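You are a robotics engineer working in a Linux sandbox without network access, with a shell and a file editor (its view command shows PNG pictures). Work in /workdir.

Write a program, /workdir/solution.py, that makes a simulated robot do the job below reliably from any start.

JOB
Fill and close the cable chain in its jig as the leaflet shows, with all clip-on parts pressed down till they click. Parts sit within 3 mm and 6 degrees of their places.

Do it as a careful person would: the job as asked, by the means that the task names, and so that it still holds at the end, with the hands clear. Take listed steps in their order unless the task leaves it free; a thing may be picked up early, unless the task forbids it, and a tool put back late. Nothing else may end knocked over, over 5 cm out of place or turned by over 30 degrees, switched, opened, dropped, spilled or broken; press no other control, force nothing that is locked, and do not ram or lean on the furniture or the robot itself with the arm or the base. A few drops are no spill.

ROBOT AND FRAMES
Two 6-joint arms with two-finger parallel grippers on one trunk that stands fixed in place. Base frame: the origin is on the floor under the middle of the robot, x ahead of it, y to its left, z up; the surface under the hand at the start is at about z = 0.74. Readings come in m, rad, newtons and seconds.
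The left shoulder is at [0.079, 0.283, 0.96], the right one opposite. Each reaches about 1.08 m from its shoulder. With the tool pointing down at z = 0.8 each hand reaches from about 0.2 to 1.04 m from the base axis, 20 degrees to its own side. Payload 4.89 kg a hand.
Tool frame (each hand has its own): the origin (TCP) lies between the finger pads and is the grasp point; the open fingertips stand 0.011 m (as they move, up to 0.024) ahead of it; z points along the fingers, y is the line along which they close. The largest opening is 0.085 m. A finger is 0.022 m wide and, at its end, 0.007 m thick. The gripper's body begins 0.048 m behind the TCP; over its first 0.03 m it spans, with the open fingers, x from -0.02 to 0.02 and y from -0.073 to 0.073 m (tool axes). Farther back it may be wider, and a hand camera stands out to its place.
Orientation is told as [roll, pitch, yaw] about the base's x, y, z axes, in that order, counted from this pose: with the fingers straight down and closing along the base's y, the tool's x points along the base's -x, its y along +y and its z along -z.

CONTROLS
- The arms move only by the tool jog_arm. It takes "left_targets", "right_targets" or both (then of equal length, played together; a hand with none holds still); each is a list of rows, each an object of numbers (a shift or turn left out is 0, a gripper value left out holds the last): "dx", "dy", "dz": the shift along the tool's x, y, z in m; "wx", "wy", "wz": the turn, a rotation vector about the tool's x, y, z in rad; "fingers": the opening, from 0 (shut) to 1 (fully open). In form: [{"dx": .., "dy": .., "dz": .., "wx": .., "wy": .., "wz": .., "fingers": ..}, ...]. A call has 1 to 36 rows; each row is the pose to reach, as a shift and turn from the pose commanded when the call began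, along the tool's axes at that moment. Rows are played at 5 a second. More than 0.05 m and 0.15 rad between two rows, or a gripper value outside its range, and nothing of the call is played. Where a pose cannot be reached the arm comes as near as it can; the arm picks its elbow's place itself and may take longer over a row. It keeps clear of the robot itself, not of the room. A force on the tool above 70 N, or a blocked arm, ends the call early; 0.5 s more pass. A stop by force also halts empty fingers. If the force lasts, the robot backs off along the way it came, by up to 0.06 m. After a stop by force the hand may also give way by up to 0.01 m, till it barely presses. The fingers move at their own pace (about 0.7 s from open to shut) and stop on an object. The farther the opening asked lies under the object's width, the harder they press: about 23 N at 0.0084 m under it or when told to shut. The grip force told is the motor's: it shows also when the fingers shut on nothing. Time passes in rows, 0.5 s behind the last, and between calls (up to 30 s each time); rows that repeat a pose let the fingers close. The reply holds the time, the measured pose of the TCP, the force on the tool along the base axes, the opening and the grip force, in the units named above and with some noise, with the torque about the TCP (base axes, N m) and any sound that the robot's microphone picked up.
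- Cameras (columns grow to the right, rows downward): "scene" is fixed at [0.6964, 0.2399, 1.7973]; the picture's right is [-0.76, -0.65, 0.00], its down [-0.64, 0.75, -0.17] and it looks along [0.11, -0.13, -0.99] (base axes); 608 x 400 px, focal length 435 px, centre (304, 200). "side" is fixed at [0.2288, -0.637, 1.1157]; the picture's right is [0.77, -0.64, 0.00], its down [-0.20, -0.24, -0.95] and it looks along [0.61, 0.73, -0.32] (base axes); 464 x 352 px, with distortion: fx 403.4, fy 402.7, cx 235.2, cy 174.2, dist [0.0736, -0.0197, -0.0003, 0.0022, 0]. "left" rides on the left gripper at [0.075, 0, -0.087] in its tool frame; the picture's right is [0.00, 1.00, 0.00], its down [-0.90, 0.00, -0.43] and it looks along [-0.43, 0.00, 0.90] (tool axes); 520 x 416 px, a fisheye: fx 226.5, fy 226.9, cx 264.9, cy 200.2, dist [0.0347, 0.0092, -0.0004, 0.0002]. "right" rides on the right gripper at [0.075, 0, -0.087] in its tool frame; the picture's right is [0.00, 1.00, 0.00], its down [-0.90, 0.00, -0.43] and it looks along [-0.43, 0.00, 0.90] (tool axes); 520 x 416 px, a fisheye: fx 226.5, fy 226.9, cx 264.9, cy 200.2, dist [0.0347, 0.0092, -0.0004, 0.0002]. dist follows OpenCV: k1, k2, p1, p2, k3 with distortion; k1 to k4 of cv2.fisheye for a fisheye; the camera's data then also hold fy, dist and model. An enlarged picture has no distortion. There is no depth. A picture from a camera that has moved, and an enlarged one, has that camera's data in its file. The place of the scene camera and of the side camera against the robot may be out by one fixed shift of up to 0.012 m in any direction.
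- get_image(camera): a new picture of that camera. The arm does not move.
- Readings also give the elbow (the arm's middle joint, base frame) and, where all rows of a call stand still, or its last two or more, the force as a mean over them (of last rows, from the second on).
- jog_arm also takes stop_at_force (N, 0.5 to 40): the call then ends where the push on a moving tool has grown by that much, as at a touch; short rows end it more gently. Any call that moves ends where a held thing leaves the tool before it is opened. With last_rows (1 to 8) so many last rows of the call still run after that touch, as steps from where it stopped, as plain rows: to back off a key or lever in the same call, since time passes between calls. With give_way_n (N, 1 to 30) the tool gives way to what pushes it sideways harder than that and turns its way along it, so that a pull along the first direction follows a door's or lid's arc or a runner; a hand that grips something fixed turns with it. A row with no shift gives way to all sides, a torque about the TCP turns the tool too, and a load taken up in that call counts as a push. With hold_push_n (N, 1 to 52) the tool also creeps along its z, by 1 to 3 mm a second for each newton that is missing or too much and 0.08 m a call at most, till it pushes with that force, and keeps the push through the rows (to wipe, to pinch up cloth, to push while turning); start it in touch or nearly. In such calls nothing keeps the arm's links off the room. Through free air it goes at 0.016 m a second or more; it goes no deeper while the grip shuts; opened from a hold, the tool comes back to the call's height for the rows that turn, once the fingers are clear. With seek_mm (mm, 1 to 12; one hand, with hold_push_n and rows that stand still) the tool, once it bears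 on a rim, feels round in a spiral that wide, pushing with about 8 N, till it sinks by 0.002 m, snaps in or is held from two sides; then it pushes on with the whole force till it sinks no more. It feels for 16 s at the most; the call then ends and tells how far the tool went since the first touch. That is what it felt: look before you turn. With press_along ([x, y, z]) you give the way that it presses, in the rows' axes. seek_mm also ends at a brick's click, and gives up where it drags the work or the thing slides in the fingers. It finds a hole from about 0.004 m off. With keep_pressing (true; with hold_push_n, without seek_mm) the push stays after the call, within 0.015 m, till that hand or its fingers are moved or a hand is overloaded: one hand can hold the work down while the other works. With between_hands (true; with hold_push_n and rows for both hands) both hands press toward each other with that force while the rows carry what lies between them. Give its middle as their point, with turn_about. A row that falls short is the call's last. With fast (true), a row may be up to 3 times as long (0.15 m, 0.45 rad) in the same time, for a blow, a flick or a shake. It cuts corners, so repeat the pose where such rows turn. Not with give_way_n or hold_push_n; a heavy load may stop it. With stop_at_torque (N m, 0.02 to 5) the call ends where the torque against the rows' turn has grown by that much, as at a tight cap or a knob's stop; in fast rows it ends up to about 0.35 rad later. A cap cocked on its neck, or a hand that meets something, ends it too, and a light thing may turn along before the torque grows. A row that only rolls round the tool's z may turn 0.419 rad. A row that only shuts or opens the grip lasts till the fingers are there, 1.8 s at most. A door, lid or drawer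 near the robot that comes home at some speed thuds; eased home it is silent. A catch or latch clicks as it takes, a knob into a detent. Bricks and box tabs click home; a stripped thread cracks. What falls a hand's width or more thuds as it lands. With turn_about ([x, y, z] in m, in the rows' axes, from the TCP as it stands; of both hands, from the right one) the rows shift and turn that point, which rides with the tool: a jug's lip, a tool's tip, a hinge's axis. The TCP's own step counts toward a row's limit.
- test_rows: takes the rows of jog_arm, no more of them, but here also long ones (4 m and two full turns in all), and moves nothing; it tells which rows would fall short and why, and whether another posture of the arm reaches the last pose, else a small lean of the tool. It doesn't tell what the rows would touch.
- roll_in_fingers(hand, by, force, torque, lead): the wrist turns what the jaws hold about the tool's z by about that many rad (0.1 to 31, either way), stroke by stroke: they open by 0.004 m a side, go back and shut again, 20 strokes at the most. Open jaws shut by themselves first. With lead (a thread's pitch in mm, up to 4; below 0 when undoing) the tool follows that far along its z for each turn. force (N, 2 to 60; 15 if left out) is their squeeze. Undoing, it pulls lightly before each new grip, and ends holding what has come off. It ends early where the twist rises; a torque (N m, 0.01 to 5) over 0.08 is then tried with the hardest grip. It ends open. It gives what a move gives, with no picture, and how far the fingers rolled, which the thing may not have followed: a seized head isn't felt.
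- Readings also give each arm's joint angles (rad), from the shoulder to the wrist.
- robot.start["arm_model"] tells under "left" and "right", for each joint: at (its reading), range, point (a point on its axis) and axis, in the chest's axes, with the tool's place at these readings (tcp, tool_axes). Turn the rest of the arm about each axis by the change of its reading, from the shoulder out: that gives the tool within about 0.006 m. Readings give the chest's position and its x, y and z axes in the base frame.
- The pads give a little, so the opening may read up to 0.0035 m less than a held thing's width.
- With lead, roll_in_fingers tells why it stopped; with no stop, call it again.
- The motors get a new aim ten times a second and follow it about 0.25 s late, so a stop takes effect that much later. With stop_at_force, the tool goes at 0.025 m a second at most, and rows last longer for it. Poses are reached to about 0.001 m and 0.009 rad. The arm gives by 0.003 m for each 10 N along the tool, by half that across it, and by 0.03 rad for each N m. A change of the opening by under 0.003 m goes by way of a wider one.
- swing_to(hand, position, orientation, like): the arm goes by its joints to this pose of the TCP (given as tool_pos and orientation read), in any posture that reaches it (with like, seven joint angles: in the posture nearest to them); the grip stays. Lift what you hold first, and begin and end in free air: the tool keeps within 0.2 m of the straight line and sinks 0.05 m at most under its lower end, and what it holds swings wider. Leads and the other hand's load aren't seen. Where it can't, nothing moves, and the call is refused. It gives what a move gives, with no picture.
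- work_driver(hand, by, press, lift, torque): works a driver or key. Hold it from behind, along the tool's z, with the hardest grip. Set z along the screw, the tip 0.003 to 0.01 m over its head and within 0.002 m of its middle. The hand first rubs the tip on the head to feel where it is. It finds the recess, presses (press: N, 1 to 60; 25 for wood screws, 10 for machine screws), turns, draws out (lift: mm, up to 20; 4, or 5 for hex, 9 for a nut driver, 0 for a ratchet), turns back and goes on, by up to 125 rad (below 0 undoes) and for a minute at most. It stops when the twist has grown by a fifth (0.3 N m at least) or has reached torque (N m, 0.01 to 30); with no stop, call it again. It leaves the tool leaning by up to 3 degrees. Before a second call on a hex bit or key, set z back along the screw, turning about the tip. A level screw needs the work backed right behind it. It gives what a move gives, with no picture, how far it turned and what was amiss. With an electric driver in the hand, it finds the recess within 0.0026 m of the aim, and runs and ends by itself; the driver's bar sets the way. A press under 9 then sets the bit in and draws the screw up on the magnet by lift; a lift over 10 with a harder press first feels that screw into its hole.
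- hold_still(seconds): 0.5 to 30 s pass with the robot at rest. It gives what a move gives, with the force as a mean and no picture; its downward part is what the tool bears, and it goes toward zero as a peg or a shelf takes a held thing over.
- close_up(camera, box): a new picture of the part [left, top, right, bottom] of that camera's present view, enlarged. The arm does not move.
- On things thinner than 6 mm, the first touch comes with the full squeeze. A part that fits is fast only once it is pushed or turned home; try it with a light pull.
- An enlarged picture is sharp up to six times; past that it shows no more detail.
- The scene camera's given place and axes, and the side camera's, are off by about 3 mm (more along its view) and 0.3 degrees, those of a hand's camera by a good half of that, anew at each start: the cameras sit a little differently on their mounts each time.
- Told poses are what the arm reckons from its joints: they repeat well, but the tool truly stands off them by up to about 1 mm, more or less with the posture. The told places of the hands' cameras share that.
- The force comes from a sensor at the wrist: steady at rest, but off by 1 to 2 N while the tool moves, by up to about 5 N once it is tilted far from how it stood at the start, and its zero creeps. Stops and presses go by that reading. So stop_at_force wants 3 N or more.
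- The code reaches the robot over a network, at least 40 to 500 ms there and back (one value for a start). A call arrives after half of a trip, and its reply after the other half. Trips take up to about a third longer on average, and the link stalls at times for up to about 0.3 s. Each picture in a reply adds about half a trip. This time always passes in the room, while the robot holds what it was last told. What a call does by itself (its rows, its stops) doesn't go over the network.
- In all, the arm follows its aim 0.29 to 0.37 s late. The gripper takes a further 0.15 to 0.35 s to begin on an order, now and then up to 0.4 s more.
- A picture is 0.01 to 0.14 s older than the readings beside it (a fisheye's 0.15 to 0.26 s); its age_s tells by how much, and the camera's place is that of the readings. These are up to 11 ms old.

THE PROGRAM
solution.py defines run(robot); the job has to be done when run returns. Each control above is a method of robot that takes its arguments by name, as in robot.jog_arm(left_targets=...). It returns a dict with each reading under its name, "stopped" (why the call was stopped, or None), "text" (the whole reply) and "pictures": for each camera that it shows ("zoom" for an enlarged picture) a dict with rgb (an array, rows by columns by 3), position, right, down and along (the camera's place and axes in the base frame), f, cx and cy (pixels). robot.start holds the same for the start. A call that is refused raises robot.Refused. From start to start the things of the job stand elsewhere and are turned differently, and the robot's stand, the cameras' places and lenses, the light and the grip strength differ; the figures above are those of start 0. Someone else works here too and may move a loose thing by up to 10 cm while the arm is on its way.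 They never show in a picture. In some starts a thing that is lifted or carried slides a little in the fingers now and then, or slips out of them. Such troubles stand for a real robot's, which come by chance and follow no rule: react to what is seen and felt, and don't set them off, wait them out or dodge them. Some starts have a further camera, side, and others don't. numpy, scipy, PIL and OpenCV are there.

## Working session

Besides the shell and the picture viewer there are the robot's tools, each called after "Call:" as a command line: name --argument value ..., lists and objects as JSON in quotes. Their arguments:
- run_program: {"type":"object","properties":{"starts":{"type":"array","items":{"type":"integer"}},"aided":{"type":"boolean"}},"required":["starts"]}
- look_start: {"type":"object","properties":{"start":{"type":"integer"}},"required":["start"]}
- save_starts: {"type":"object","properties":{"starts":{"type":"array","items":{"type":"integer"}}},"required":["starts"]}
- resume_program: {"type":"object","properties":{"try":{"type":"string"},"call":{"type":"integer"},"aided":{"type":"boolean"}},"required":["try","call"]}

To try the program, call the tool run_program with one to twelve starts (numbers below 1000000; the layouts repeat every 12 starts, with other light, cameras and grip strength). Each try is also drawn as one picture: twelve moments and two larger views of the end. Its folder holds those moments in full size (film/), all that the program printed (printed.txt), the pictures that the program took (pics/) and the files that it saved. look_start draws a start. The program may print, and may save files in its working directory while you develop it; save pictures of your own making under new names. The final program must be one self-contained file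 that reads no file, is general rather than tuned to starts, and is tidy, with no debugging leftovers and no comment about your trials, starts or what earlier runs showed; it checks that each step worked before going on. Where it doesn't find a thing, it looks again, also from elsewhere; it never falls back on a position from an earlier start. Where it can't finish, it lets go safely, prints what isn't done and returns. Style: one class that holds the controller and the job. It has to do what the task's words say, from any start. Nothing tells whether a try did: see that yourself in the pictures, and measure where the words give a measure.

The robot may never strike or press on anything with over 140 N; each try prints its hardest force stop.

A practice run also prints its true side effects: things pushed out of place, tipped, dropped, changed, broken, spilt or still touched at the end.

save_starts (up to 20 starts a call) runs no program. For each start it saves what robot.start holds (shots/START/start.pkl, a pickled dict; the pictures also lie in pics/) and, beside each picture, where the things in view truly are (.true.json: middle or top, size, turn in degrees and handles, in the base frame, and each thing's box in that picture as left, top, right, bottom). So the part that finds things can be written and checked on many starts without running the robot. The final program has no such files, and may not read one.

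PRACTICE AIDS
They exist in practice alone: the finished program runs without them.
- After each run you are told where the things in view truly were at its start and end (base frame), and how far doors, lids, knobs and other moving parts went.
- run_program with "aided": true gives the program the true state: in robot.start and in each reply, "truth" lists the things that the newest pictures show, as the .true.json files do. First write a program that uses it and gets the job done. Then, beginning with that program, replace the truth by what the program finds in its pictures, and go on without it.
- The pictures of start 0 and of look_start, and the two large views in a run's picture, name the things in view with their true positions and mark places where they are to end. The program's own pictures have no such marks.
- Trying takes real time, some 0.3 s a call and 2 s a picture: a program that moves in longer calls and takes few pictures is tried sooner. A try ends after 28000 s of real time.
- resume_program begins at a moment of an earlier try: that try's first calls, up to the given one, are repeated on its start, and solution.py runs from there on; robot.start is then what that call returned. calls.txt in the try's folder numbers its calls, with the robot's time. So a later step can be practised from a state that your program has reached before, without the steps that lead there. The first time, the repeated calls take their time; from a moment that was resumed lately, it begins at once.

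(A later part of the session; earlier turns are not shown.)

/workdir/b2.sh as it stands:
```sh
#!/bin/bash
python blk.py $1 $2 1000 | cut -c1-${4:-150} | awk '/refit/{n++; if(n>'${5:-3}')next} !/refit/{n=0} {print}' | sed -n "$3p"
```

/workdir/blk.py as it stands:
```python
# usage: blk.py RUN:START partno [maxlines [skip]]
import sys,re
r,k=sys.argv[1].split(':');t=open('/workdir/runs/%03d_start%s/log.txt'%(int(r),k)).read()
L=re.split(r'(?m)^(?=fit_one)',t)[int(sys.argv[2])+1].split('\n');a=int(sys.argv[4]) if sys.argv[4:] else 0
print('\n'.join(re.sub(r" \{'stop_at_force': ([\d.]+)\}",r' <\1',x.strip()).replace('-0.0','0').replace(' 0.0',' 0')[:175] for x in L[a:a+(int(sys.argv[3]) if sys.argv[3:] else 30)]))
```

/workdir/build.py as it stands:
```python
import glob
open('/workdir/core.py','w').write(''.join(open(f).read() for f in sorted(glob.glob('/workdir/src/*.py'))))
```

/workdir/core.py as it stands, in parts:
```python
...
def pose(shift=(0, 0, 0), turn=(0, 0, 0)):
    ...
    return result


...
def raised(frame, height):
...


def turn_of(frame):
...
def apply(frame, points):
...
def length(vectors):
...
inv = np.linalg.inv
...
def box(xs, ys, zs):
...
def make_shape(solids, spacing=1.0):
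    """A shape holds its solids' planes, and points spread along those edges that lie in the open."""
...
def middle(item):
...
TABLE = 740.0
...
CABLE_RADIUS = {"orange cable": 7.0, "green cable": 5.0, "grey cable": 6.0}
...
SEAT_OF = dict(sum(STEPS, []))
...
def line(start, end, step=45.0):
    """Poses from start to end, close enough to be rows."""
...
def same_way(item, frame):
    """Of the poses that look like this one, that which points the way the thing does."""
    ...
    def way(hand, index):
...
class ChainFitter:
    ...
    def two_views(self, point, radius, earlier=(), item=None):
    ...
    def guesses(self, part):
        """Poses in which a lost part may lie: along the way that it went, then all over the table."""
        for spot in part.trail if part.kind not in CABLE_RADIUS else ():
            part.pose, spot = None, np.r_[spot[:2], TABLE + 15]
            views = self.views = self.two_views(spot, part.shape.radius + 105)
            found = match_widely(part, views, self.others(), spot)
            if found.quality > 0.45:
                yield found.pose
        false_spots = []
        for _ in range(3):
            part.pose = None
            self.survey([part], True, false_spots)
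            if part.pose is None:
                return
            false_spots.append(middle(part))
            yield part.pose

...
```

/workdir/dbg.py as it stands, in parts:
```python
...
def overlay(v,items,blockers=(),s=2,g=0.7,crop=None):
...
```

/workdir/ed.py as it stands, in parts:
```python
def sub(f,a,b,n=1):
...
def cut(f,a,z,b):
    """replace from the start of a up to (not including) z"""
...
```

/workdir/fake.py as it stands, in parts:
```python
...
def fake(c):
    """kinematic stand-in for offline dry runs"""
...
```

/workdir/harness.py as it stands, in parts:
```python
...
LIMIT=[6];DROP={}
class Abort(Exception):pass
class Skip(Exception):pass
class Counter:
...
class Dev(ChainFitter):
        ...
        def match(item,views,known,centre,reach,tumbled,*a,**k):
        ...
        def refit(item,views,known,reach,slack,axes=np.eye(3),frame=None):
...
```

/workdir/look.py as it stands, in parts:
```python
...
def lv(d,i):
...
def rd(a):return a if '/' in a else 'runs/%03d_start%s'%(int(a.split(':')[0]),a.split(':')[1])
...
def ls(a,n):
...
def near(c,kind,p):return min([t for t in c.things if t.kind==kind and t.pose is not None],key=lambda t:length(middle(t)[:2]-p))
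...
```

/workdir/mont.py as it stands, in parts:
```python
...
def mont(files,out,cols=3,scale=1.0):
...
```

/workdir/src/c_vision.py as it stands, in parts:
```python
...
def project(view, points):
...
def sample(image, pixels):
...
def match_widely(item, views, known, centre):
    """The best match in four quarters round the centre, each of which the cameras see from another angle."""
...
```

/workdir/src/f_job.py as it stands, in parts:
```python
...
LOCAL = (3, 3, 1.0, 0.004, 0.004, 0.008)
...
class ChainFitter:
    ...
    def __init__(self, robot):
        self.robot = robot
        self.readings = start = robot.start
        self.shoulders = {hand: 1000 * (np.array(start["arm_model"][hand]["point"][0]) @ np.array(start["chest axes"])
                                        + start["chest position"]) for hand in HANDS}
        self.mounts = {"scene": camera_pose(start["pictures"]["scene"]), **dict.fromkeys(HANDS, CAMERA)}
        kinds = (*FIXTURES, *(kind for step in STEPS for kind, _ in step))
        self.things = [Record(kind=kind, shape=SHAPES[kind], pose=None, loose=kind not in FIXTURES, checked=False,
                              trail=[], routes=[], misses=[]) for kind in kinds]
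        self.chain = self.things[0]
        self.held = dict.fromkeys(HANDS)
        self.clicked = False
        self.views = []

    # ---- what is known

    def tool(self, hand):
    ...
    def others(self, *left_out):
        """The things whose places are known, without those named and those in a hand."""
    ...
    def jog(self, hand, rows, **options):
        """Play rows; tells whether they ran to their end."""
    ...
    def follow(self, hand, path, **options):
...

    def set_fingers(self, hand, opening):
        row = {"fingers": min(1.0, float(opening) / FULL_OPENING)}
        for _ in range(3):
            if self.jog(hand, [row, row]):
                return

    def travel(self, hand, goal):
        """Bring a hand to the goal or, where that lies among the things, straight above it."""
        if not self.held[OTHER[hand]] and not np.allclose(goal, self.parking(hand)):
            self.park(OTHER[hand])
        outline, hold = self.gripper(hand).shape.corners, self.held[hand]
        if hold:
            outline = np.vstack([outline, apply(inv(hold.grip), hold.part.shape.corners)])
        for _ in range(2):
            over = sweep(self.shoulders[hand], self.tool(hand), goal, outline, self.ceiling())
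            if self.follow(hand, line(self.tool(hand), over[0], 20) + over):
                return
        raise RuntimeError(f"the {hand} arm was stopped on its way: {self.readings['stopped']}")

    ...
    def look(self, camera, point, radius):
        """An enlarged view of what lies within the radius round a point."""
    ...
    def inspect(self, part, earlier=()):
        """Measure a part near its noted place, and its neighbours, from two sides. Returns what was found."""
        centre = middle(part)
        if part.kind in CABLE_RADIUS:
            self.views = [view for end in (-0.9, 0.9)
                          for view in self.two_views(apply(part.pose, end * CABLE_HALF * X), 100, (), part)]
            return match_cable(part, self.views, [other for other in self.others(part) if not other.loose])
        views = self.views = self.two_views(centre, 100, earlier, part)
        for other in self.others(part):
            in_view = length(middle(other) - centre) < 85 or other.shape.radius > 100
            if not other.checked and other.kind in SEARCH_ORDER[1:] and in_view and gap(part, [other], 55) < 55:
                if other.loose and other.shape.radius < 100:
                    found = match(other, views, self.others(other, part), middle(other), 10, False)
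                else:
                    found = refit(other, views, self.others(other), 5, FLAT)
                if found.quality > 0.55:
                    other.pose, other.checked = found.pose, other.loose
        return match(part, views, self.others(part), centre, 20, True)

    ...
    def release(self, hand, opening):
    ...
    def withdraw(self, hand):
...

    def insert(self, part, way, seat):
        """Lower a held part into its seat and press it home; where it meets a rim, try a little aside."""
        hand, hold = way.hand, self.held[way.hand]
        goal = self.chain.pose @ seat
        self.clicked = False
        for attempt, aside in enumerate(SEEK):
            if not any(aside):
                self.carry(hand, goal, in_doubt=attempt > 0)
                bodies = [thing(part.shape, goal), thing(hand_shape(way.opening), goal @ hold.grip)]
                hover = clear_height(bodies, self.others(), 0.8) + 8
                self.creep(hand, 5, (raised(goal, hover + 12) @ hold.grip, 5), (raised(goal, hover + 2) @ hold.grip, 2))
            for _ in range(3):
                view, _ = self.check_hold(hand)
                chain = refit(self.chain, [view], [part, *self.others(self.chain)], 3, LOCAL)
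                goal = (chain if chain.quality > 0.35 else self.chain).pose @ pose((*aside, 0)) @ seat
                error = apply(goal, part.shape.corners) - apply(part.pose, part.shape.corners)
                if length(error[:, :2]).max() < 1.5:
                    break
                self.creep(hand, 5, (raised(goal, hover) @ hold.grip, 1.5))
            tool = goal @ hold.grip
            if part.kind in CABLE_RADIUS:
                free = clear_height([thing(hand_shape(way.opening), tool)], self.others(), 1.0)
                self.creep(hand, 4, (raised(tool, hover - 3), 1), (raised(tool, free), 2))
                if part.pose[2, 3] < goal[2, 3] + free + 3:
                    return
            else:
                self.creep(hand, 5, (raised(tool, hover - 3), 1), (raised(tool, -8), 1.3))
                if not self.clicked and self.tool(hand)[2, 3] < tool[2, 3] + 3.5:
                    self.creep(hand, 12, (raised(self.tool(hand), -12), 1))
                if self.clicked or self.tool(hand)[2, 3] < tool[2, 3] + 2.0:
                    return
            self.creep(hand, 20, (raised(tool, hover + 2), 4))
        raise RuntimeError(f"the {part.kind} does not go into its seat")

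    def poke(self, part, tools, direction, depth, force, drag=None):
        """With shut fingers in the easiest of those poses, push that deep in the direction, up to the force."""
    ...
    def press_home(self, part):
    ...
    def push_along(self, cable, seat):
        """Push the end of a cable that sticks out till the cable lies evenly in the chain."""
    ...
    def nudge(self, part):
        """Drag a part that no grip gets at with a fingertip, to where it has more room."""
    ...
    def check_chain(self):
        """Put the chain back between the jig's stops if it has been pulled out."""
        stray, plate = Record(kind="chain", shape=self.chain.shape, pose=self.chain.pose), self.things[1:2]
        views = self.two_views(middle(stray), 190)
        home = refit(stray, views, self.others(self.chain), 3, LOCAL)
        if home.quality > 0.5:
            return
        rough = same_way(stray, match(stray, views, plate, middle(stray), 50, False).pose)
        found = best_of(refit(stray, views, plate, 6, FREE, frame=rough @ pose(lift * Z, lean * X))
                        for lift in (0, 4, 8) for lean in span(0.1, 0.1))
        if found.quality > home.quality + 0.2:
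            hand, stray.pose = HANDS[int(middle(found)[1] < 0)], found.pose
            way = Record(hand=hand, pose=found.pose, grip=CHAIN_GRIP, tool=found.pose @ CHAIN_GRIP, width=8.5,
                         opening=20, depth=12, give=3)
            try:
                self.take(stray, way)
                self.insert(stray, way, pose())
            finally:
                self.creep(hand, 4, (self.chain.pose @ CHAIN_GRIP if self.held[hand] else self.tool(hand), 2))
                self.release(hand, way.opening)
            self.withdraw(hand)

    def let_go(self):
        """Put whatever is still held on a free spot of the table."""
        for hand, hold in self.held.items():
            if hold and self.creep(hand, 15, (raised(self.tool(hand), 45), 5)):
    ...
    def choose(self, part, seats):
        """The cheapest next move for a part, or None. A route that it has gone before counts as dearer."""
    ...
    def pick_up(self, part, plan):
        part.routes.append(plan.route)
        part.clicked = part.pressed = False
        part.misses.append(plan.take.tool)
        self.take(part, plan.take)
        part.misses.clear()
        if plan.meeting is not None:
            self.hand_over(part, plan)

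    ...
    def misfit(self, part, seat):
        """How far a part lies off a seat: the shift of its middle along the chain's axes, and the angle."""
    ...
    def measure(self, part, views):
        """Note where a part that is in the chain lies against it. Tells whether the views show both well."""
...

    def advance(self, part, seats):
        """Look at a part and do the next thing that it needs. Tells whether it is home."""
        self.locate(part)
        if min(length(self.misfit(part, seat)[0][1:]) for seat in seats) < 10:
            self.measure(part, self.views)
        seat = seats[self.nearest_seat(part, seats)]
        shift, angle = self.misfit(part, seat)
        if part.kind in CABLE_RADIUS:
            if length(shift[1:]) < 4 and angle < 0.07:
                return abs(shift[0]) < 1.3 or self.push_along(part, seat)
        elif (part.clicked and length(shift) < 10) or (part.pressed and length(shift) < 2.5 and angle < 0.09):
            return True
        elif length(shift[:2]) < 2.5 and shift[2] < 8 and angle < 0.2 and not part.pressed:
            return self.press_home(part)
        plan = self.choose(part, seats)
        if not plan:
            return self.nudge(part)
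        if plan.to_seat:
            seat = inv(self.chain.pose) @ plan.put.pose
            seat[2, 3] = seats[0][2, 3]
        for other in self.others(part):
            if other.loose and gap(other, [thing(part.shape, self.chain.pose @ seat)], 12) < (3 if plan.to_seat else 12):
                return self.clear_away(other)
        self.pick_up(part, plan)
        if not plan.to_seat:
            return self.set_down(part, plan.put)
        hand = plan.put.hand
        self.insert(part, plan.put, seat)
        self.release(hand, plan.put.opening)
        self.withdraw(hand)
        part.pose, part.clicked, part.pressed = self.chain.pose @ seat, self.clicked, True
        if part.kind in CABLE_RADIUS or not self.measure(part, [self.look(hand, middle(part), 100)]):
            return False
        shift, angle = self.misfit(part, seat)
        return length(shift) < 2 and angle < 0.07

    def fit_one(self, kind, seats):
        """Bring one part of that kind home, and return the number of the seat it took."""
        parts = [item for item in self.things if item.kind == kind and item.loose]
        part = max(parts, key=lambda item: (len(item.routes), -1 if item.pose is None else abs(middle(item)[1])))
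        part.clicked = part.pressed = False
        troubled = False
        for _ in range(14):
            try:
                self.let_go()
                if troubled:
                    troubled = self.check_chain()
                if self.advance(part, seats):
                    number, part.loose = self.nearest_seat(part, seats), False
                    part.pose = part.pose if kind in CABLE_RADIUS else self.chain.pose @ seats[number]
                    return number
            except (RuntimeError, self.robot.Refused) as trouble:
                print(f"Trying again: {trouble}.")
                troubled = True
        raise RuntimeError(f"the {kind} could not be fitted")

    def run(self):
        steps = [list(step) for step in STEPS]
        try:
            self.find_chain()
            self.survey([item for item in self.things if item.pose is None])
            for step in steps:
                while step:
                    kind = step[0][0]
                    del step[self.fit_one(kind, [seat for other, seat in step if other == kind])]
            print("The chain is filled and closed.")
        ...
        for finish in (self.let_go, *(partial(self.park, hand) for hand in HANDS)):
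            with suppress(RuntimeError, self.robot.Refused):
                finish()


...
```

```bash
cd /workdir && grep -h -A14 "insert comb" runs/01[4-9]_*/log.txt | grep "ended at" | awk '{print $5}' | cut -d']' -f1 | sort -n | tr '\n' ' '; cat > e1.py <<'E'
from ed import *
sub('f','''            if self.follow(hand, line(self.tool(hand), over[0], 20) + over):
                return
''','''            if self.follow(hand, line(self.tool(hand), over[0], 20) + over):
                return self.come_to_rest(hand)
''')
sub('f','''    def set_fingers(self''','''    def come_to_rest(self, hand):
        for _ in range(4):
            before = self.tool(hand)
            self.jog(hand, [{"dz": 0.0}])
            if length(turn_of(inv(before) @ self.tool(hand))) < 0.005:
                return

    def set_fingers(self''')
# clicks
sub('f','''        goal = self.chain.pose @ seat
        self.clicked = False
''','''        goal = self.chain.pose @ seat
''')
sub('f','''                chain = refit(self.chain, [view], [part, *self.others(self.chain)], 3, LOCAL)
                goal = (chain if chain.quality > 0.35 else self.chain).pose @ pose((*aside, 0)) @ seat
''','''                goal = self.chain_below(part, view) @ pose((*aside, 0)) @ seat
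''')
sub('f','''    def insert(self''','''    def chain_below(self, part, view):
        """The chain's pose as a view past the held part shows it."""
        if part.kind == "chain":
            return self.chain.pose
        seen = refit(self.chain, [view], [part, *self.others(self.chain)], 3, LOCAL)
        if seen.quality < 0.3:
            raise RuntimeError("the chain is no longer where it was")
        return seen.pose

    def insert(self''')
sub('f','''                if self.clicked or self.tool(hand)[2, 3] < tool[2, 3] + 2.0:
''','''                if self.clicked or -5 < self.tool(hand)[2, 3] - tool[2, 3] < 2:
''')
sub('f','''        self.clicked = False
        self.poke(part, tools, -Z, 16, 14)
        part.clicked, part.pressed = self.clicked, True
''','''        self.presses += 1
        self.poke(part, tools, -Z, 18, 8 * self.presses)
''')
sub('f','''        part.clicked = part.pressed = False
        part.misses''','''        self.clicked, self.presses = False, 0
        part.misses''')
sub('f','''        self.clicked = False
        self.views = []''','''        self.clicked, self.presses = False, 0  # of the part in work
        self.views = []''')
cut('f','''        if part.kind in CABLE_RADIUS:
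            if length(shift[1:]) < 4''','''        plan = self.choose(part, seats)
        if not plan:
            return self.nudge(part)
        if plan.to_seat''','''        if part.kind in CABLE_RADIUS:
            if length(shift[1:]) < (4 if seat[1, 3] else 2.6) and angle < 0.07:
                return abs(shift[0]) < 1.3 or self.push_along(part, seat)
        elif (self.clicked and length(shift) < 10) or self.is_home(part, seat):
            return True
        elif length(shift[:2]) < 2.5 and shift[2] < 8 and angle < 0.2 and self.presses < 3:
            return self.press_home(part)
''')
cut('f','''        part.pose, part.clicked, part.pressed = ''','''    def fit_one''','''        part.pose, self.presses = self.chain.pose @ seat, 1
        return (part.kind not in CABLE_RADIUS and self.measure(part, [self.look(hand, middle(part), 100)])
                and self.is_home(part, seat))

''')
sub('f','''    def advance(self''','''    def is_home(self, part, seat):
        """Whether a part is in its seat and has clicked. A comb has no catch: it only has to be pressed down."""
        shift, angle = self.misfit(part, seat)
        return length(shift) < 2.2 and angle < 0.08 and (self.presses > 0 if part.kind == "comb" else self.clicked)

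    def advance(self''')
sub('f','''        part.clicked = part.pressed = False
        troubled = False
''','''        self.clicked, self.presses, troubled = False, 0, False
''')
sub('f','''        rough = same_way(stray, match(stray, views, plate, middle(stray), 50, False).pose)''','''        rough = same_way(stray, match(stray, views, plate, middle(stray), 90, False).pose)''')
sub('f','''                self.release(hand, way.opening)
            self.withdraw(hand)

    def let_go''','''                self.release(hand, way.opening)
            self.withdraw(hand)
        elif home.quality < 0.3:
            raise RuntimeError("the chain has left its jig")

    def let_go''')
sub('f','except (RuntimeError, self.robot.Refused) as trouble:','except Exception as trouble:',2)
sub('f','with suppress(RuntimeError, self.robot.Refused):','with suppress(Exception):')
sub('harness.py','class Abort(Exception):pass\nclass Skip(Exception):pass','''class Abort(BaseException):pass
class Skip(BaseException):pass
def _print(*a):
    print(*a);e=sys.exc_info()[1]
    if e and not isinstance(e,RuntimeError):print('Traceback',traceback.format_exc(limit=-2))
core.print=_print''')
E
python e1.py && python build.py && grep -n "clicked\|pressed" src/f_job.py | cut -c1-140; cat fake.py
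```

```text
-1.2 -0.9 -0.7 -0.5 -0.4 -0.3 -0.3 -0.3 -0.2 -0.2 -0.2 -0.2 -0.1 -0.0 -0.0 -0.0 0.0 0.0 0.1 0.1 0.1 0.3 0.4 28:        self.clicked, self.presses = False, 0  # of the part in work
73:        self.clicked |= any("snap" in sound or "click" in sound for sound in sounds)
443:                if not self.clicked and self.tool(hand)[2, 3] < tool[2, 3] + 3.5:
445:                if self.clicked or -5 < self.tool(hand)[2, 3] - tool[2, 3] < 2:
585:        self.clicked, self.presses = False, 0
621:        """Whether a part is in its seat and has clicked. A comb has no catch: it only has to be pressed down."""
623:        return length(shift) < 2.2 and angle < 0.08 and (self.presses > 0 if part.kind == "comb" else self.clicked)
635:        elif (self.clicked and length(shift) < 10) or self.is_home(part, seat):
663:        self.clicked, self.presses, troubled = False, 0, False
from look import *
def fake(c):
    """kinematic stand-in for offline dry runs"""
    def jog_arm(**k):
        h='left' if 'left_targets' in k else 'right';r=k[h+'_targets'][-1];T=c.tool(h)@pose(1000*np.array([r.get(a,0) for a in('dx','dy','dz')]),[r.get(a,0) for a in('wx','wy','wz')])
        R=dict(c.readings);R[h+'_tool_pos']=T[:3,3]/1000;R[h+'_orientation']=Rotation.from_matrix((T@FINGERS_DOWN)[:3,:3]).as_euler('xyz');R['stopped']=None;R['text']=''
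        if 'fingers' in r:R[h+'_width']=r['fingers']*.085
        print(h,len(k[h+'_targets']),sh(T@FINGERS_DOWN),{a:b for a,b in k.items() if 'targets' not in a});return R
    c.robot.jog_arm=jog_arm;return c
```

```bash
cd /workdir && cat > e1.py <<'E'
from ed import *
cut('f','''        """Poses in which a lost part may lie''','''        false_spots = []''','''        """Poses in which a lost part may lie: along the way that it went or in the chain, then all over the table."""
        if part.kind in CABLE_RADIUS:
            part.trail = []
            yield raised(self.chain.pose, 15)
        for spot in part.trail:
            part.pose, spot = None, np.r_[spot[:2], TABLE + 15]
            views = self.views = self.two_views(spot, part.shape.radius + 105)
            found = match_widely(part, views, self.others(), spot)
            if found.quality > 0.45:
                yield found.pose
''')
E
python e1.py && python build.py && cat > solution.py <<'E'
import sys,os; sys.path.insert(0,'/workdir')
import harness
n=int(os.getcwd().split('start')[-1])
if n>=36:harness.DROP.update(separator=.35,bracket=.3,comb=.3,cable=.6,crossbar=.4,marker=.5)
harness.LIMIT[0]=8
if n==28:
    f0=harness.Dev.fit_one
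    def f(s,kind,seats):
        r=f0(s,kind,seats)
        if kind=='comb' and len(seats)==2:
            s.presses=4;s.press_home([t for t in s.things if t.kind=='comb' and not t.loose][0]);print('HARD PRESS',s.clicked)
        return r
    harness.Dev.fit_one=f
from harness import run
E
python - <<'E'
import sys;sys.path.insert(0,'/workdir')
from fake import *
c=fake(ls('19:17',248));p=near(c,'blue bracket',(869,-54));c.press_home(p);print(c.is_home(p,SEAT_OF['blue bracket']))
E
```

```text
right 19 [869.8 -65.9 844.2][0.0 -0.0 0.0] {}
right 1 [869.8 -65.9 844.2][0.0 -0.0 0.0] {}
right 2 [869.8 -65.9 844.2][0.0 -0.0 0.0] {}
right 14 [869.8 -65.9 780.8][0.0 -0.0 0.0] {'stop_at_force': 5}
right 25 [869.8 -65.9 757.8][0.0 -0.0 0.0] {'stop_at_force': 8}
right 3 [869.8 -65.9 760.8][0.0 -0.0 0.0] {'stop_at_force': 25}
right 6 [869.8 -65.9 784.8][0.0 -0.0 0.0] {'stop_at_force': 25}
False
```

Call:
run_program --starts '[28,30,31,34,38,41]' --aided true

```text
start 28: the program ran to its end; ended at 1512 s after 651 calls; force stops 0; side effects: none; picture: runs/021_start28/film.png
truly, at the start (base frame, m): strain relief comb middle [0.873, 0.196, 0.766], turned -88.0 degrees; strain relief comb middle [0.874, 0.152, 0.766], turned -88.0 degrees; orange cable length middle [0.993, -0.072, 0.763], turned -88.0 degrees; green cable length middle [1.025, -0.071, 0.761], turned -88.0 degrees; grey cable length middle [1.057, -0.07, 0.762], turned -88.0 degrees; separator middle [0.674, 0.22, 0.768], turned -88.0 degrees; separator middle [0.676, 0.156, 0.768], turned -88.0 degrees; separator middle [0.714, 0.222, 0.768], turned -88.0 degrees; separator middle [0.716, 0.158, 0.768], turned -88.0 degrees; separator middle [0.754, 0.223, 0.768], turned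 -88.0 degrees; separator middle [0.756, 0.159, 0.768], turned -88.0 degrees; black end bracket middle [0.716, -0.086, 0.758], turned 50.0 degrees; blue end bracket middle [0.707, -0.284, 0.758], turned -75.0 degrees; crossbar middle [0.702, -0.528, 0.75], turned -174.0 degrees; crossbar middle [0.791, -0.557, 0.746], turned -55.0 degrees; crossbar middle [0.903, -0.503, 0.75], turned -82.0 degrees
truly, at the end (base frame, m): strain relief comb middle [0.87, 0.01, 0.77], turned -90.0 degrees; strain relief comb middle [0.869, -0.31, 0.77], turned -90.0 degrees; orange cable length middle [0.896, -0.15, 0.762], turned -90.0 degrees; green cable length middle [0.87, -0.15, 0.76], turned -90.0 degrees; grey cable length middle [0.845, -0.149, 0.761], turned -91.0 degrees; separator middle [0.857, -0.15, 0.766], turned -90.0 degrees; separator middle [0.883, -0.05, 0.766], turned -90.0 degrees; separator middle [0.857, -0.25, 0.766], turned 90.0 degrees; separator middle [0.883, -0.25, 0.766], turned -91.0 degrees; separator middle [0.857, -0.05, 0.766], turned 90.0 degrees; separator middle [0.883, -0.15, 0.766], turned -90.0 degrees; black end bracket middle [0.87, 0.004, 0.766], turned -90.0 degrees; blue end bracket middle [0.87, -0.304, 0.766], turned -90.0 degrees; crossbar middle [0.87, -0.1, 0.784], turned -90.0 degrees; crossbar middle [0.87, -0.2, 0.784], turned -90.0 degrees; crossbar middle [0.87, -0.25, 0.784], turned -90.0 degrees

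start 30: the program ran to its end; ended at 2783 s after 1038 calls; force stops 0; side effects: none; picture: runs/021_start30/film.png
truly, at the start (base frame, m): strain relief comb middle [0.897, 0.242, 0.766], turned -63.0 degrees; strain relief comb middle [0.917, 0.203, 0.766], turned -63.0 degrees; orange cable length middle [0.992, -0.138, 0.763], turned -89.0 degrees; green cable length middle [1.024, -0.138, 0.761], turned -89.0 degrees; grey cable length middle [1.056, -0.137, 0.762], turned -89.0 degrees; separator middle [0.705, 0.182, 0.768], turned -63.0 degrees; separator middle [0.734, 0.125, 0.768], turned -63.0 degrees; separator middle [0.741, 0.2, 0.768], turned -63.0 degrees; separator middle [0.77, 0.143, 0.768], turned -63.0 degrees; separator middle [0.777, 0.218, 0.768], turned -63.0 degrees; separator middle [0.806, 0.16, 0.768], turned -63.0 degrees; black end bracket middle [0.707, -0.002, 0.758], turned -45.0 degrees; blue end bracket middle [0.702, -0.136, 0.758], turned 138.0 degrees; crossbar middle [0.756, -0.498, 0.746], turned 108.0 degrees; crossbar middle [0.95, -0.364, 0.746], turned -154.0 degrees; crossbar middle [1.027, -0.436, 0.746], turned -54.0 degrees
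truly, at the end (base frame, m): strain relief comb middle [0.869, 0.06, 0.77], turned -90.0 degrees; strain relief comb middle [0.869, -0.261, 0.77], turned -90.0 degrees; orange cable length middle [0.896, -0.1, 0.762], turned -90.0 degrees; green cable length middle [0.872, -0.101, 0.76], turned -90.0 degrees; grey cable length middle [0.842, -0.1, 0.761], turned -90.0 degrees; separator middle [0.856, -0.1, 0.766], turned -90.0 degrees; separator middle [0.856, -0.2, 0.766], turned -90.0 degrees; separator middle [0.882, 0.0, 0.766], turned 90.0 degrees; separator middle [0.882, -0.1, 0.766], turned -90.0 degrees; separator middle [0.856, 0.0, 0.766], turned -90.0 degrees; separator middle [0.882, -0.2, 0.766], turned -90.0 degrees; black end bracket middle [0.869, 0.054, 0.767], turned -90.0 degrees; blue end bracket middle [0.869, -0.254, 0.767], turned -90.0 degrees; crossbar middle [0.869, -0.15, 0.784], turned 90.0 degrees; crossbar middle [0.869, 0.0, 0.784], turned 90.0 degrees; crossbar middle [0.869, -0.05, 0.784], turned -90.0 degrees

start 31: the program ran to its end; ended at 1858 s after 727 calls; force stops 0; side effects: none; picture: runs/021_start31/film.png
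truly, at the start (base frame, m): strain relief comb middle [0.931, 0.207, 0.766], turned -114.0 degrees; strain relief comb middle [0.914, 0.166, 0.766], turned -114.0 degrees; orange cable length middle [0.988, -0.127, 0.763], turned -86.0 degrees; green cable length middle [1.02, -0.125, 0.761], turned -86.0 degrees; grey cable length middle [1.052, -0.122, 0.762], turned -86.0 degrees; separator middle [0.763, 0.315, 0.768], turned -114.0 degrees; separator middle [0.737, 0.257, 0.768], turned -114.0 degrees; separator middle [0.799, 0.299, 0.768], turned -114.0 degrees; separator middle [0.774, 0.241, 0.768], turned -114.0 degrees; separator middle [0.836, 0.283, 0.768], turned -114.0 degrees; separator middle [0.81, 0.225, 0.768], turned -114.0 degrees; black end bracket middle [0.664, 0.017, 0.758], turned -15.0 degrees; blue end bracket middle [0.716, -0.24, 0.758], turned -108.0 degrees; crossbar middle [0.683, -0.312, 0.746], turned 85.0 degrees; crossbar middle [0.72, -0.108, 0.746], turned 164.0 degrees; crossbar middle [0.92, -0.42, 0.758], turned -34.0 degrees
truly, at the end (base frame, m): strain relief comb middle [0.87, 0.06, 0.77], turned -90.0 degrees; strain relief comb middle [0.87, -0.261, 0.77], turned -90.0 degrees; orange cable length middle [0.897, -0.101, 0.762], turned -90.0 degrees; green cable length middle [0.87, -0.101, 0.76], turned -90.0 degrees; grey cable length middle [0.845, -0.101, 0.761], turned -90.0 degrees; separator middle [0.857, -0.001, 0.766], turned 90.0 degrees; separator middle [0.857, -0.201, 0.766], turned 90.0 degrees; separator middle [0.857, -0.101, 0.766], turned -90.0 degrees; separator middle [0.883, -0.201, 0.766], turned 90.0 degrees; separator middle [0.883, -0.001, 0.766], turned -90.0 degrees; separator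 middle [0.883, -0.101, 0.766], turned -90.0 degrees; black end bracket middle [0.87, 0.053, 0.767], turned -90.0 degrees; blue end bracket middle [0.87, -0.254, 0.767], turned -90.0 degrees; crossbar middle [0.87, -0.101, 0.784], turned 90.0 degrees; crossbar middle [0.87, -0.001, 0.784], turned 90.0 degrees; crossbar middle [0.87, -0.051, 0.784], turned 90.0 degrees

start 34: the program ran to its end; ended at 1554 s after 679 calls; force stops 0; side effects: none; picture: runs/021_start34/film.png
truly, at the start (base frame, m): strain relief comb middle [0.89, 0.4, 0.766], turned -90.0 degrees; strain relief comb middle [0.89, 0.356, 0.766], turned -90.0 degrees; orange cable length middle [0.975, 0.057, 0.763], turned -91.0 degrees; green cable length middle [1.007, 0.057, 0.761], turned -91.0 degrees; grey cable length middle [1.039, 0.056, 0.762], turned -91.0 degrees; separator middle [0.692, 0.432, 0.768], turned -90.0 degrees; separator middle [0.692, 0.368, 0.768], turned -90.0 degrees; separator middle [0.732, 0.432, 0.768], turned -90.0 degrees; separator middle [0.732, 0.368, 0.768], turned -90.0 degrees; separator middle [0.772, 0.432, 0.768], turned -90.0 degrees; separator middle [0.772, 0.368, 0.768], turned -90.0 degrees; black end bracket middle [0.781, 0.552, 0.758], turned 154.0 degrees; blue end bracket middle [0.702, -0.074, 0.758], turned 63.0 degrees; crossbar middle [0.676, 0.053, 0.746], turned 134.0 degrees; crossbar middle [0.938, -0.148, 0.747], turned 11.0 degrees; crossbar middle [0.799, -0.287, 0.75], turned -9.0 degrees
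truly, at the end (base frame, m): strain relief comb middle [0.869, 0.261, 0.77], turned -90.0 degrees; strain relief comb middle [0.869, -0.06, 0.77], turned -90.0 degrees; orange cable length middle [0.896, 0.1, 0.762], turned -90.0 degrees; green cable length middle [0.869, 0.1, 0.76], turned 89.0 degrees; grey cable length middle [0.844, 0.1, 0.761], turned 90.0 degrees; separator middle [0.882, 0.1, 0.766], turned 90.0 degrees; separator middle [0.856, 0.0, 0.766], turned 90.0 degrees; separator middle [0.856, 0.2, 0.766], turned 90.0 degrees; separator middle [0.882, 0.0, 0.766], turned -90.0 degrees; separator middle [0.856, 0.1, 0.766], turned 90.0 degrees; separator middle [0.882, 0.2, 0.766], turned 90.0 degrees; black end bracket middle [0.87, 0.254, 0.767], turned -90.0 degrees; blue end bracket middle [0.869, -0.054, 0.767], turned -90.0 degrees; crossbar middle [0.869, 0.2, 0.784], turned 90.0 degrees; crossbar middle [0.869, 0.1, 0.784], turned -90.0 degrees; crossbar middle [0.869, 0.0, 0.784], turned 90.0 degrees

start 38: the program ran to its end; ended at 3641 s after 1402 calls; force stops 0; side effects: none; picture: runs/021_start38/film.png
truly, at the start (base frame, m): strain relief comb middle [0.889, 0.425, 0.766], turned -91.0 degrees; strain relief comb middle [0.889, 0.381, 0.766], turned -91.0 degrees; orange cable length middle [0.994, 0.138, 0.763], turned -87.0 degrees; green cable length middle [1.026, 0.14, 0.761], turned -87.0 degrees; grey cable length middle [1.058, 0.141, 0.762], turned -87.0 degrees; separator middle [0.692, 0.458, 0.768], turned -91.0 degrees; separator middle [0.691, 0.394, 0.768], turned -91.0 degrees; separator middle [0.732, 0.458, 0.768], turned -91.0 degrees; separator middle [0.731, 0.394, 0.768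], turned -91.0 degrees; separator middle [0.772, 0.458, 0.768], turned -91.0 degrees; separator middle [0.771, 0.394, 0.768], turned -91.0 degrees; black end bracket middle [0.742, 0.187, 0.758], turned -148.0 degrees; blue end bracket middle [0.682, 0.027, 0.758], turned -123.0 degrees; crossbar middle [0.775, -0.073, 0.746], turned -165.0 degrees; crossbar middle [0.634, -0.184, 0.746], turned 1.0 degrees; crossbar middle [1.026, -0.175, 0.746], turned 45.0 degrees
truly, at the end (base frame, m): strain relief comb middle [0.869, 0.26, 0.77], turned -90.0 degrees; strain relief comb middle [0.869, -0.06, 0.77], turned -90.0 degrees; orange cable length middle [0.896, 0.099, 0.762], turned -90.0 degrees; green cable length middle [0.869, 0.1, 0.76], turned -90.0 degrees; grey cable length middle [1.114, 0.145, 0.746], turned -89.0 degrees; separator middle [0.856, 0.1, 0.766], turned 90.0 degrees; separator middle [0.882, 0.2, 0.766], turned 90.0 degrees; separator middle [0.856, 0.2, 0.766], turned 90.0 degrees; separator middle [0.856, 0.0, 0.766], turned -90.0 degrees; separator middle [0.882, 0.1, 0.766], turned 90.0 degrees; separator middle [0.882, 0.0, 0.766], turned -90.0 degrees; black end bracket middle [0.869, 0.253, 0.767], turned -89.0 degrees; blue end bracket middle [0.869, -0.054, 0.767], turned -90.0 degrees; crossbar middle [0.869, 0.2, 0.784], turned -90.0 degrees; crossbar middle [0.869, 0.15, 0.784], turned 90.0 degrees; crossbar middle [0.869, 0.1, 0.784], turned 90.0 degrees

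start 41: the program ran to its end; ended at 4131 s after 2037 calls; force stops 0; side effects: none; picture: runs/021_start41/film.png
truly, at the start (base frame, m): strain relief comb middle [0.91, 0.394, 0.766], turned -86.0 degrees; strain relief comb middle [0.913, 0.35, 0.766], turned -86.0 degrees; orange cable length middle [0.991, 0.093, 0.763], turned -96.0 degrees; green cable length middle [1.023, 0.09, 0.761], turned -96.0 degrees; grey cable length middle [1.055, 0.086, 0.762], turned -96.0 degrees; separator middle [0.711, 0.412, 0.768], turned -86.0 degrees; separator middle [0.715, 0.349, 0.768], turned -86.0 degrees; separator middle [0.751, 0.415, 0.768], turned -86.0 degrees; separator middle [0.755, 0.351, 0.768], turned -86.0 degrees; separator middle [0.79, 0.418, 0.768], turned -86.0 degrees; separator middle [0.795, 0.354, 0.768], turned -86.0 degrees; black end bracket middle [0.782, 0.529, 0.758], turned -122.0 degrees; blue end bracket middle [0.683, 0.116, 0.758], turned -64.0 degrees; crossbar middle [0.911, -0.142, 0.75], turned 96.0 degrees; crossbar middle [0.699, -0.03, 0.746], turned 174.0 degrees; crossbar middle [0.789, -0.112, 0.746], turned 80.0 degrees
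truly, at the end (base frame, m): strain relief comb middle [0.869, 0.261, 0.77], turned -90.0 degrees; strain relief comb middle [0.869, -0.06, 0.77], turned 90.0 degrees; orange cable length middle [0.896, 0.1, 0.762], turned -90.0 degrees; green cable length middle [0.93, 0.086, 0.79], turned 149.0 degrees; grey cable length middle [0.839, 0.05, 0.783], turned 93.0 degrees; separator middle [0.856, 0.0, 0.766], turned 90.0 degrees; separator middle [0.882, 0.0, 0.766], turned -90.0 degrees; separator middle [0.882, 0.1, 0.766], turned 90.0 degrees; separator middle [0.882, 0.2, 0.766], turned 90.0 degrees; separator middle [0.856, 0.1, 0.766], turned 90.0 degrees; separator middle [0.856, 0.2, 0.766], turned -90.0 degrees; black end bracket middle [0.869, 0.254, 0.767], turned -90.0 degrees; blue end bracket middle [0.869, -0.054, 0.767], turned -90.0 degrees; crossbar middle [0.911, -0.142, 0.75], turned 96.0 degrees; crossbar middle [0.699, -0.03, 0.746], turned 174.0 degrees; crossbar middle [0.789, -0.112, 0.746], turned 80.0 degrees
```

```bash
cd /workdir && python summ.py 21 | cut -c1-700; grep -B4 "HARD PRESS" runs/021_start28/log.txt | cut -c1-150
```

```text
== 28 layout 4 19 parts c625 t1449 real1732 cpu204 MB440 | The chain is filled and closed.
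   3 separator c121 F2 cost0 | SEAT insert
   7 blue bracket c223 F1 cost1 | SEAT insert ! slipped out of | SEAT insert
   8 comb c276 F2 cost0 | SEAT insert press_home
   12 grey cable c429 F1 cost3 | SEAT ! met something on their way down to | SEAT insert |
== 30 layout 6 19 parts c1011 t2721 real3802 cpu1480 MB418 | The chain is filled and closed.
   6 black bracket c189 F2 cost1 | SEAT insert
   7 blue bracket c216 F1 cost1 | SEAT insert ! slipped out of | SEAT insert
   8 comb c269 F3 cost0 | SEAT insert review_hold
   9 comb c310 F3 cost0 | STAND set_down | SEAT insert
   13 crossbar c485 F2 cost0 | SEAT insert
   15 crossbar c532 F1 cost6 | PASS_TO_SEAT hand_over ! slipped out of | nudge | survey PASS ! did not close on | survey survey PASS_TO_SEAT ! did not close on | PASS ! did not close on | survey PASS_TO_SEAT hand_over insert
== 31 layout 7 19 parts c701 t1797 real1937 cpu262 MB412 | The chain is filled and closed.
   1 separator c89 F1 cost0 | SEAT insert ! slipped out of | SEAT insert
   5 separator c224 F1 cost1 | SEAT insert review_hold
   8 comb c312 F6 cost0 | SEAT insert review_hold
   9 comb c364 F3 cost0 | STAND set_down | SEAT insert
   14 crossbar c566 F2 cost0 | SEAT insert review_hold
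   16 crossbar c626 F1 cost1 | SEAT ! is no longer where it was | SEAT insert
== 34 layout 10 19 parts c654 t1503 real1657 cpu231 MB414 | The chain is filled and closed.
   1 separator c71 F1 cost1 | SEAT ! slipped out of | SEAT insert
   4 separator c168 F2 cost0 | SEAT insert ! slipped out of | SEAT insert review_hold
   8 comb c311 F3 cost0 | SEAT insert review_hold
   9 comb c352 F3 cost0 | SEAT insert review_hold
== 38 layout 2 19 parts c1375 t3570 real4369 cpu904 MB423 | The chain is filled and closed.
   0 separator c45 F1 cost0 | SEAT insert DROPPED ! slipped out of | SEAT insert
   2 separator c124 F1 cost0 | SEAT insert DROPPED ! slipped out of | SEAT insert
   3 separator c178 F1 cost0 | survey SEAT insert
   4 separator c228 F2 cost1 | SEAT insert DROPPED ! slipped out of | PASS_TO_SEAT hand_over insert
   9 comb c411 F1 cost0 | SEAT insert DROPPED ! slipped out of | press_home |
   10 orange cable c459 F0 cost5 | SEAT insert DROPPED ! slipped out of | survey SEAT insert |
   12 grey cable c595 F0 cost2 | SEAT insert DROPPED ! slipped out of | survey survey survey ! is nowhere to be seen | survey survey survey ! is nowhere to be seen | survey survey survey ! is nowhere to be seen | survey survey survey ! is nowhere to be seen | survey survey survey ! is nowhere to be seen | survey survey survey ! is nowhere to be seen | survey survey survey ! is nowhere to be seen SKIP
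   13 crossbar c1132 F1 cost1 | SEAT insert DROPPED ! slipped out of | press_home |
   14 crossbar c1182 F1 cost2 | SEAT insert DROPPED ! slipped out of | PASS_TO_SEAT hand_over insert
   15 crossbar c1255 F1 cost4 | SEAT insert DROPPED ! slipped out of | SEAT insert
== 41 layout 5 14 parts c1592 t3222 real3735 cpu768 MB454 | ABORT
   1 separator c75 F1 cost0 | SEAT insert DROPPED ! slipped out of | SEAT insert
   2 separator c125 F2 cost1 | SEAT insert DROPPED ! slipped out of | FETCH set_down review_hold | PASS_TO_SEAT hand_over insert
   3 separator c221 F1 cost1 | PASS_TO_SEAT hand_over insert
   7 blue bracket c343 F1 cost1 | SEAT insert DROPPED ! slipped out of | SEAT insert
   9 comb c435 F4 cost2 | SEAT insert DROPPED ! slipped out of | SEAT insert review_hold
   11 green cable c576 F0 cost2 | LAY insert DROPPED ! slipped out of | survey survey survey ! is nowhere to be seen | survey survey survey ! is nowhere to be seen | survey survey survey ! is nowhere to be seen | survey survey survey ! is nowhere to be seen | survey survey survey ! is nowhere to be seen | survey survey survey ! is nowhere to be seen | survey survey survey ! is nowhere to be seen SKIP
   12 grey cable c1069 F2 cost3 | SEAT !something is in the way above | SEAT ! met something on their way down to | SEAT insert DROPPED ! slipped out of | survey SEAT insert | survey survey survey ! is nowhere to be seen | survey survey survey ! is nowhere to be seen | survey survey survey ! is nowhere to be seen | survey survey survey ! is nowhere to be seen SKIP
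   13 crossbar c1592 F49 cost2 | SEAT insert DROPPED ! slipped out of | SEAT insert review_hold ! does not go into its seat set_down | SEAT insert review_hold ! does not go into its seat set_down review_hold | STAND set_down | SEAT insert review_hold ! does not go into its seat set_down review_hold | STAND set_down | SEAT insert review_hold ! does not go into its seat set_down review_hold | STAND set_down SKIP
      refit#256 comb q0.93 m67 [870.2 10.5 752.3][0.1 -0.1 89.9] moved [-0.0 -0.1 0.1][0.1 0.1 0.1] ERR [0.3 -0.6 0.3] yaw -90.0 tilt 0
    MISFIT comb [0.7 0.3 -0.5] 0.4
   press_home comb c303
      shut w0.0 F[0.8 -1.0 -0.6]
HARD PRESS False
```

```bash
cd /workdir && ./b2.sh 21:38 12 '8,22' 140 1; ./b2.sh 21:41 11 '8,22' 140 1; cat > t.py <<'E'
from look import *
ims=[]
for a,lo in (('21:38',630),('21:41',610)):
    d=rd(a);ids=sorted(int(p.split('/')[-1][:-4]) for p in glob.glob(d+'/v/[0-9]*.pkl'));ids=[i for i in ids if i>lo][:40]
    V=[(i,lv(d,i)) for i in ids];print([(i,v.camera[0],int(v.f)) for i,v in V][:26])
    S=[v for i,v in V if v.camera=='scene'][1:2]+[v for i,v in V if v.camera!='scene' and v.eye[2]>1150 and abs(v.eye[1]-150)<120][:1]
    ims+=[cv2.resize(overlay(v,[],[],1),(500,400)) for v in S]
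mont(ims,'pics/a.png',2,1)
E
python t.py
```

```text
insert grey cable left cost 0.1+0.6 w12.0/17.0 tilt 0 tip[15.0 0 -3.0]  c619
DROPPED at row 1
Trying again: the grey cable slipped out of the fingers.
check_chain c620
refit#338 chain q0.84 m877 [867.8 99.3 748.5][0.3 0 -89.9] moved [-1.7 -0.2 0.3][0.0 -0.3 0]
advance grey cable  c626
match#339 grey cable q0.00 m-289 [869.9 121.6 768.4][-1.9 3.5 -93.1] 3s ERR?
survey  True  c638 t1677 real2228 cpu461 MB423
match#340 grey cable q0.93 m518 [1108.6 145.4 762.0][0 0 90.6] 0s ERR [-5.4 0.4 16.0] yaw -89.0 tilt 74
match#341 grey cable q0.00 m356 [1110.1 111.0 759.7][-0.8 -1.3 91.3] 2s ERR [-3.9 -34.0 13.7] yaw -89.0 tilt 74
survey  True  c656 t1722 real2289 cpu465 MB423
match#342 grey cable q0.89 m484 [1109.0 119.9 762.0][0 0 90.6] 0s ERR [-5.0 -25.1 16.0] yaw -89.0 tilt 74
match#343 grey cable q0.00 m382 [1076.0 117.0 792.0][-1.8 -3.9 91.8] 2s ERR?
survey  True  c674 t1763 real2344 cpu469 MB423
match#344 grey cable q0.85 m443 [1109.0 103.0 762.0][0 0 90.6] 0s ERR?
insert green cable left cost 0.4+0.9 w10.0/13.5 tilt 5 tip[30.4 0 -3.0]  c600
DROPPED at row 20
Trying again: the green cable slipped out of the fingers.
check_chain c601
refit#356 chain q0.85 m1026 [869.7 100.1 749.0][0.4 0 -90.3] moved [-0.9 0.3 0.5][-0.1 -0.3 -0.2]
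advance green cable  c607
match#357 green cable q0.00 m-324 [899.5 79.5 751.4][-0.8 1.5 -90.4] 3s ERR?
survey  True  c619 t1530 real2090 cpu528 MB436
match#358 green cable q0.99 m390 [977.7 128.5 761.0][0 0 154.5] 0s ERR [8.7 0.5 -22.0] yaw 156.0 tilt 93
match#359 green cable q0.00 m506 [968.9 128.2 784.2][-30.9 -6.2 155.9] 2s ERR [-0.1 0.2 1.2] yaw 156.0 tilt 93
survey  True  c635 t1558 real2124 cpu532 MB436
match#360 green cable q0.99 m393 [977.8 128.4 761.0][0 0 154.5] 0s ERR [8.8 0.4 -22.0] yaw 156.0 tilt 93
match#361 green cable q0.00 m511 [969.1 128.3 783.9][-29.7 -6.0 156.0] 2s ERR [0.1 0.3 0.9] yaw 156.0 tilt 93
survey  True  c651 t1585 real2156 cpu536 MB436
match#362 green cable q1.00 m397 [977.8 128.4 761.0][0 0 154.5] 0s ERR [8.8 0.4 -22.0] yaw 156.0 tilt 93
[(632, 'l', 519), (635, 'l', 518), (638, 'l', 517), (641, 's', 407), (642, 's', 910), (645, 'r', 515), (650, 'l', 513), (653, 'l', 521), (656, 'l', 519), (659, 's', 407), (660, 's', 910), (663, 'r', 513), (666, 'r', 511), (671, 'l', 517), (674, 'l', 524), (677, 's', 407), (678, 's', 910), (681, 'r', 506), (684, 'r', 508), (689, 'l', 519), (692, 'l', 522), (695, 'l', 333), (698, 'l', 334), (701, 'l', 519), (704, 'l', 519), (707, 'l', 519)]
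[(613, 'l', 513), (616, 'l', 515), (619, 'l', 513), (622, 's', 414), (623, 's', 947), (626, 'l', 516), (629, 'l', 509), (632, 'l', 513), (635, 'l', 513), (638, 's', 414), (639, 's', 952), (642, 'l', 509), (645, 'l', 513), (648, 'l', 512), (651, 'l', 513), (654, 's', 414), (655, 's', 952), (658, 'l', 512), (661, 'l', 513), (664, 'l', 510), (667, 'l', 512), (670, 'l', 328), (673, 'l', 331), (676, 'l', 513), (679, 'l', 513), (682, 'l', 516)]
```

View /workdir/pics/a.png

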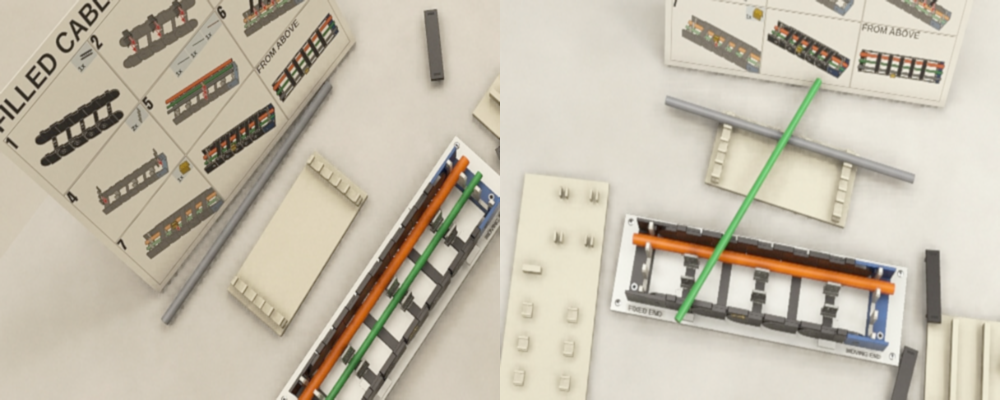

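```bash
cd /workdir && cat > t.py <<'E'
from look import *
ims=[]
B=make_shape([box((-205,205),(0,300),(-3,0))],4.0)
for a in ('21:38','21:41','21:28','21:30','14:1','14:11','19:20','19:21'):
    d=rd(a);ids=sorted(int(p.split('/')[-1][:-4]) for p in glob.glob(d+'/v/[0-9]*.pkl'))
    ss=sorted(int(p.split('/')[-1][:-4]) for p in glob.glob(d+'/s/[0-9]*.pkl'));c=ls(a,ss[0])
    v=[v for v in (lv(d,i) for i in ids[9:16]) if v.camera=='scene' and v.f<500][0]
    # rectify the table round the leaflet's foot
    xs,ys=np.meshgrid(np.arange(-280,280,1.5),np.arange(330,150,-1.5));P=apply(c.chain.pose,np.stack([xs,ys,0*xs-8],-1));im=sample(v.rgb,project(v,P)).clip(0,255).astype(np.uint8)[...,::-1].copy()
    for y in (230,250,270):im[int((330-y)/1.5),::4]=(0,0,255)
    for x in (-245,-200,0,200,245):im[::4,int((x+280)/1.5)]=(255,0,0)
    ims.append(im)
mont(ims,'pics/a.png',4,1)
E
python t.py
```

```text
Traceback (most recent call last):
  File "/workdir/t.py", line 7, in <module>
    v=[v for v in (lv(d,i) for i in ids[9:16]) if v.camera=='scene' and v.f<500][0]
      ~~~~~~~~~~~~~~~~~~~~~~~~~~~~~~~~~~~~~~~~~~~~~~~~~~~~~~~~~~~~~~~~~~~~~~~~~~^^^
IndexError: list index out of range
```

View /workdir/pics/a.png

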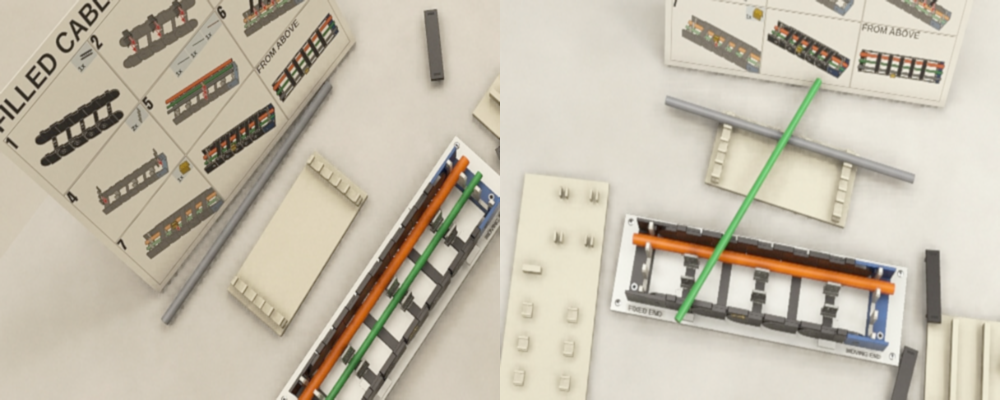

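```bash
cd /workdir && sed -i "s/v=\[v for v in (lv(d,i) for i in ids\[9:16\]) if v.camera=='scene' and v.f<500\]\[0\]/v=min([v for v in (lv(d,i) for i in ids[9:20]) if v.camera=='scene'],key=lambda v:v.f)/" t.py && python t.py
```

```text
(no output)
```

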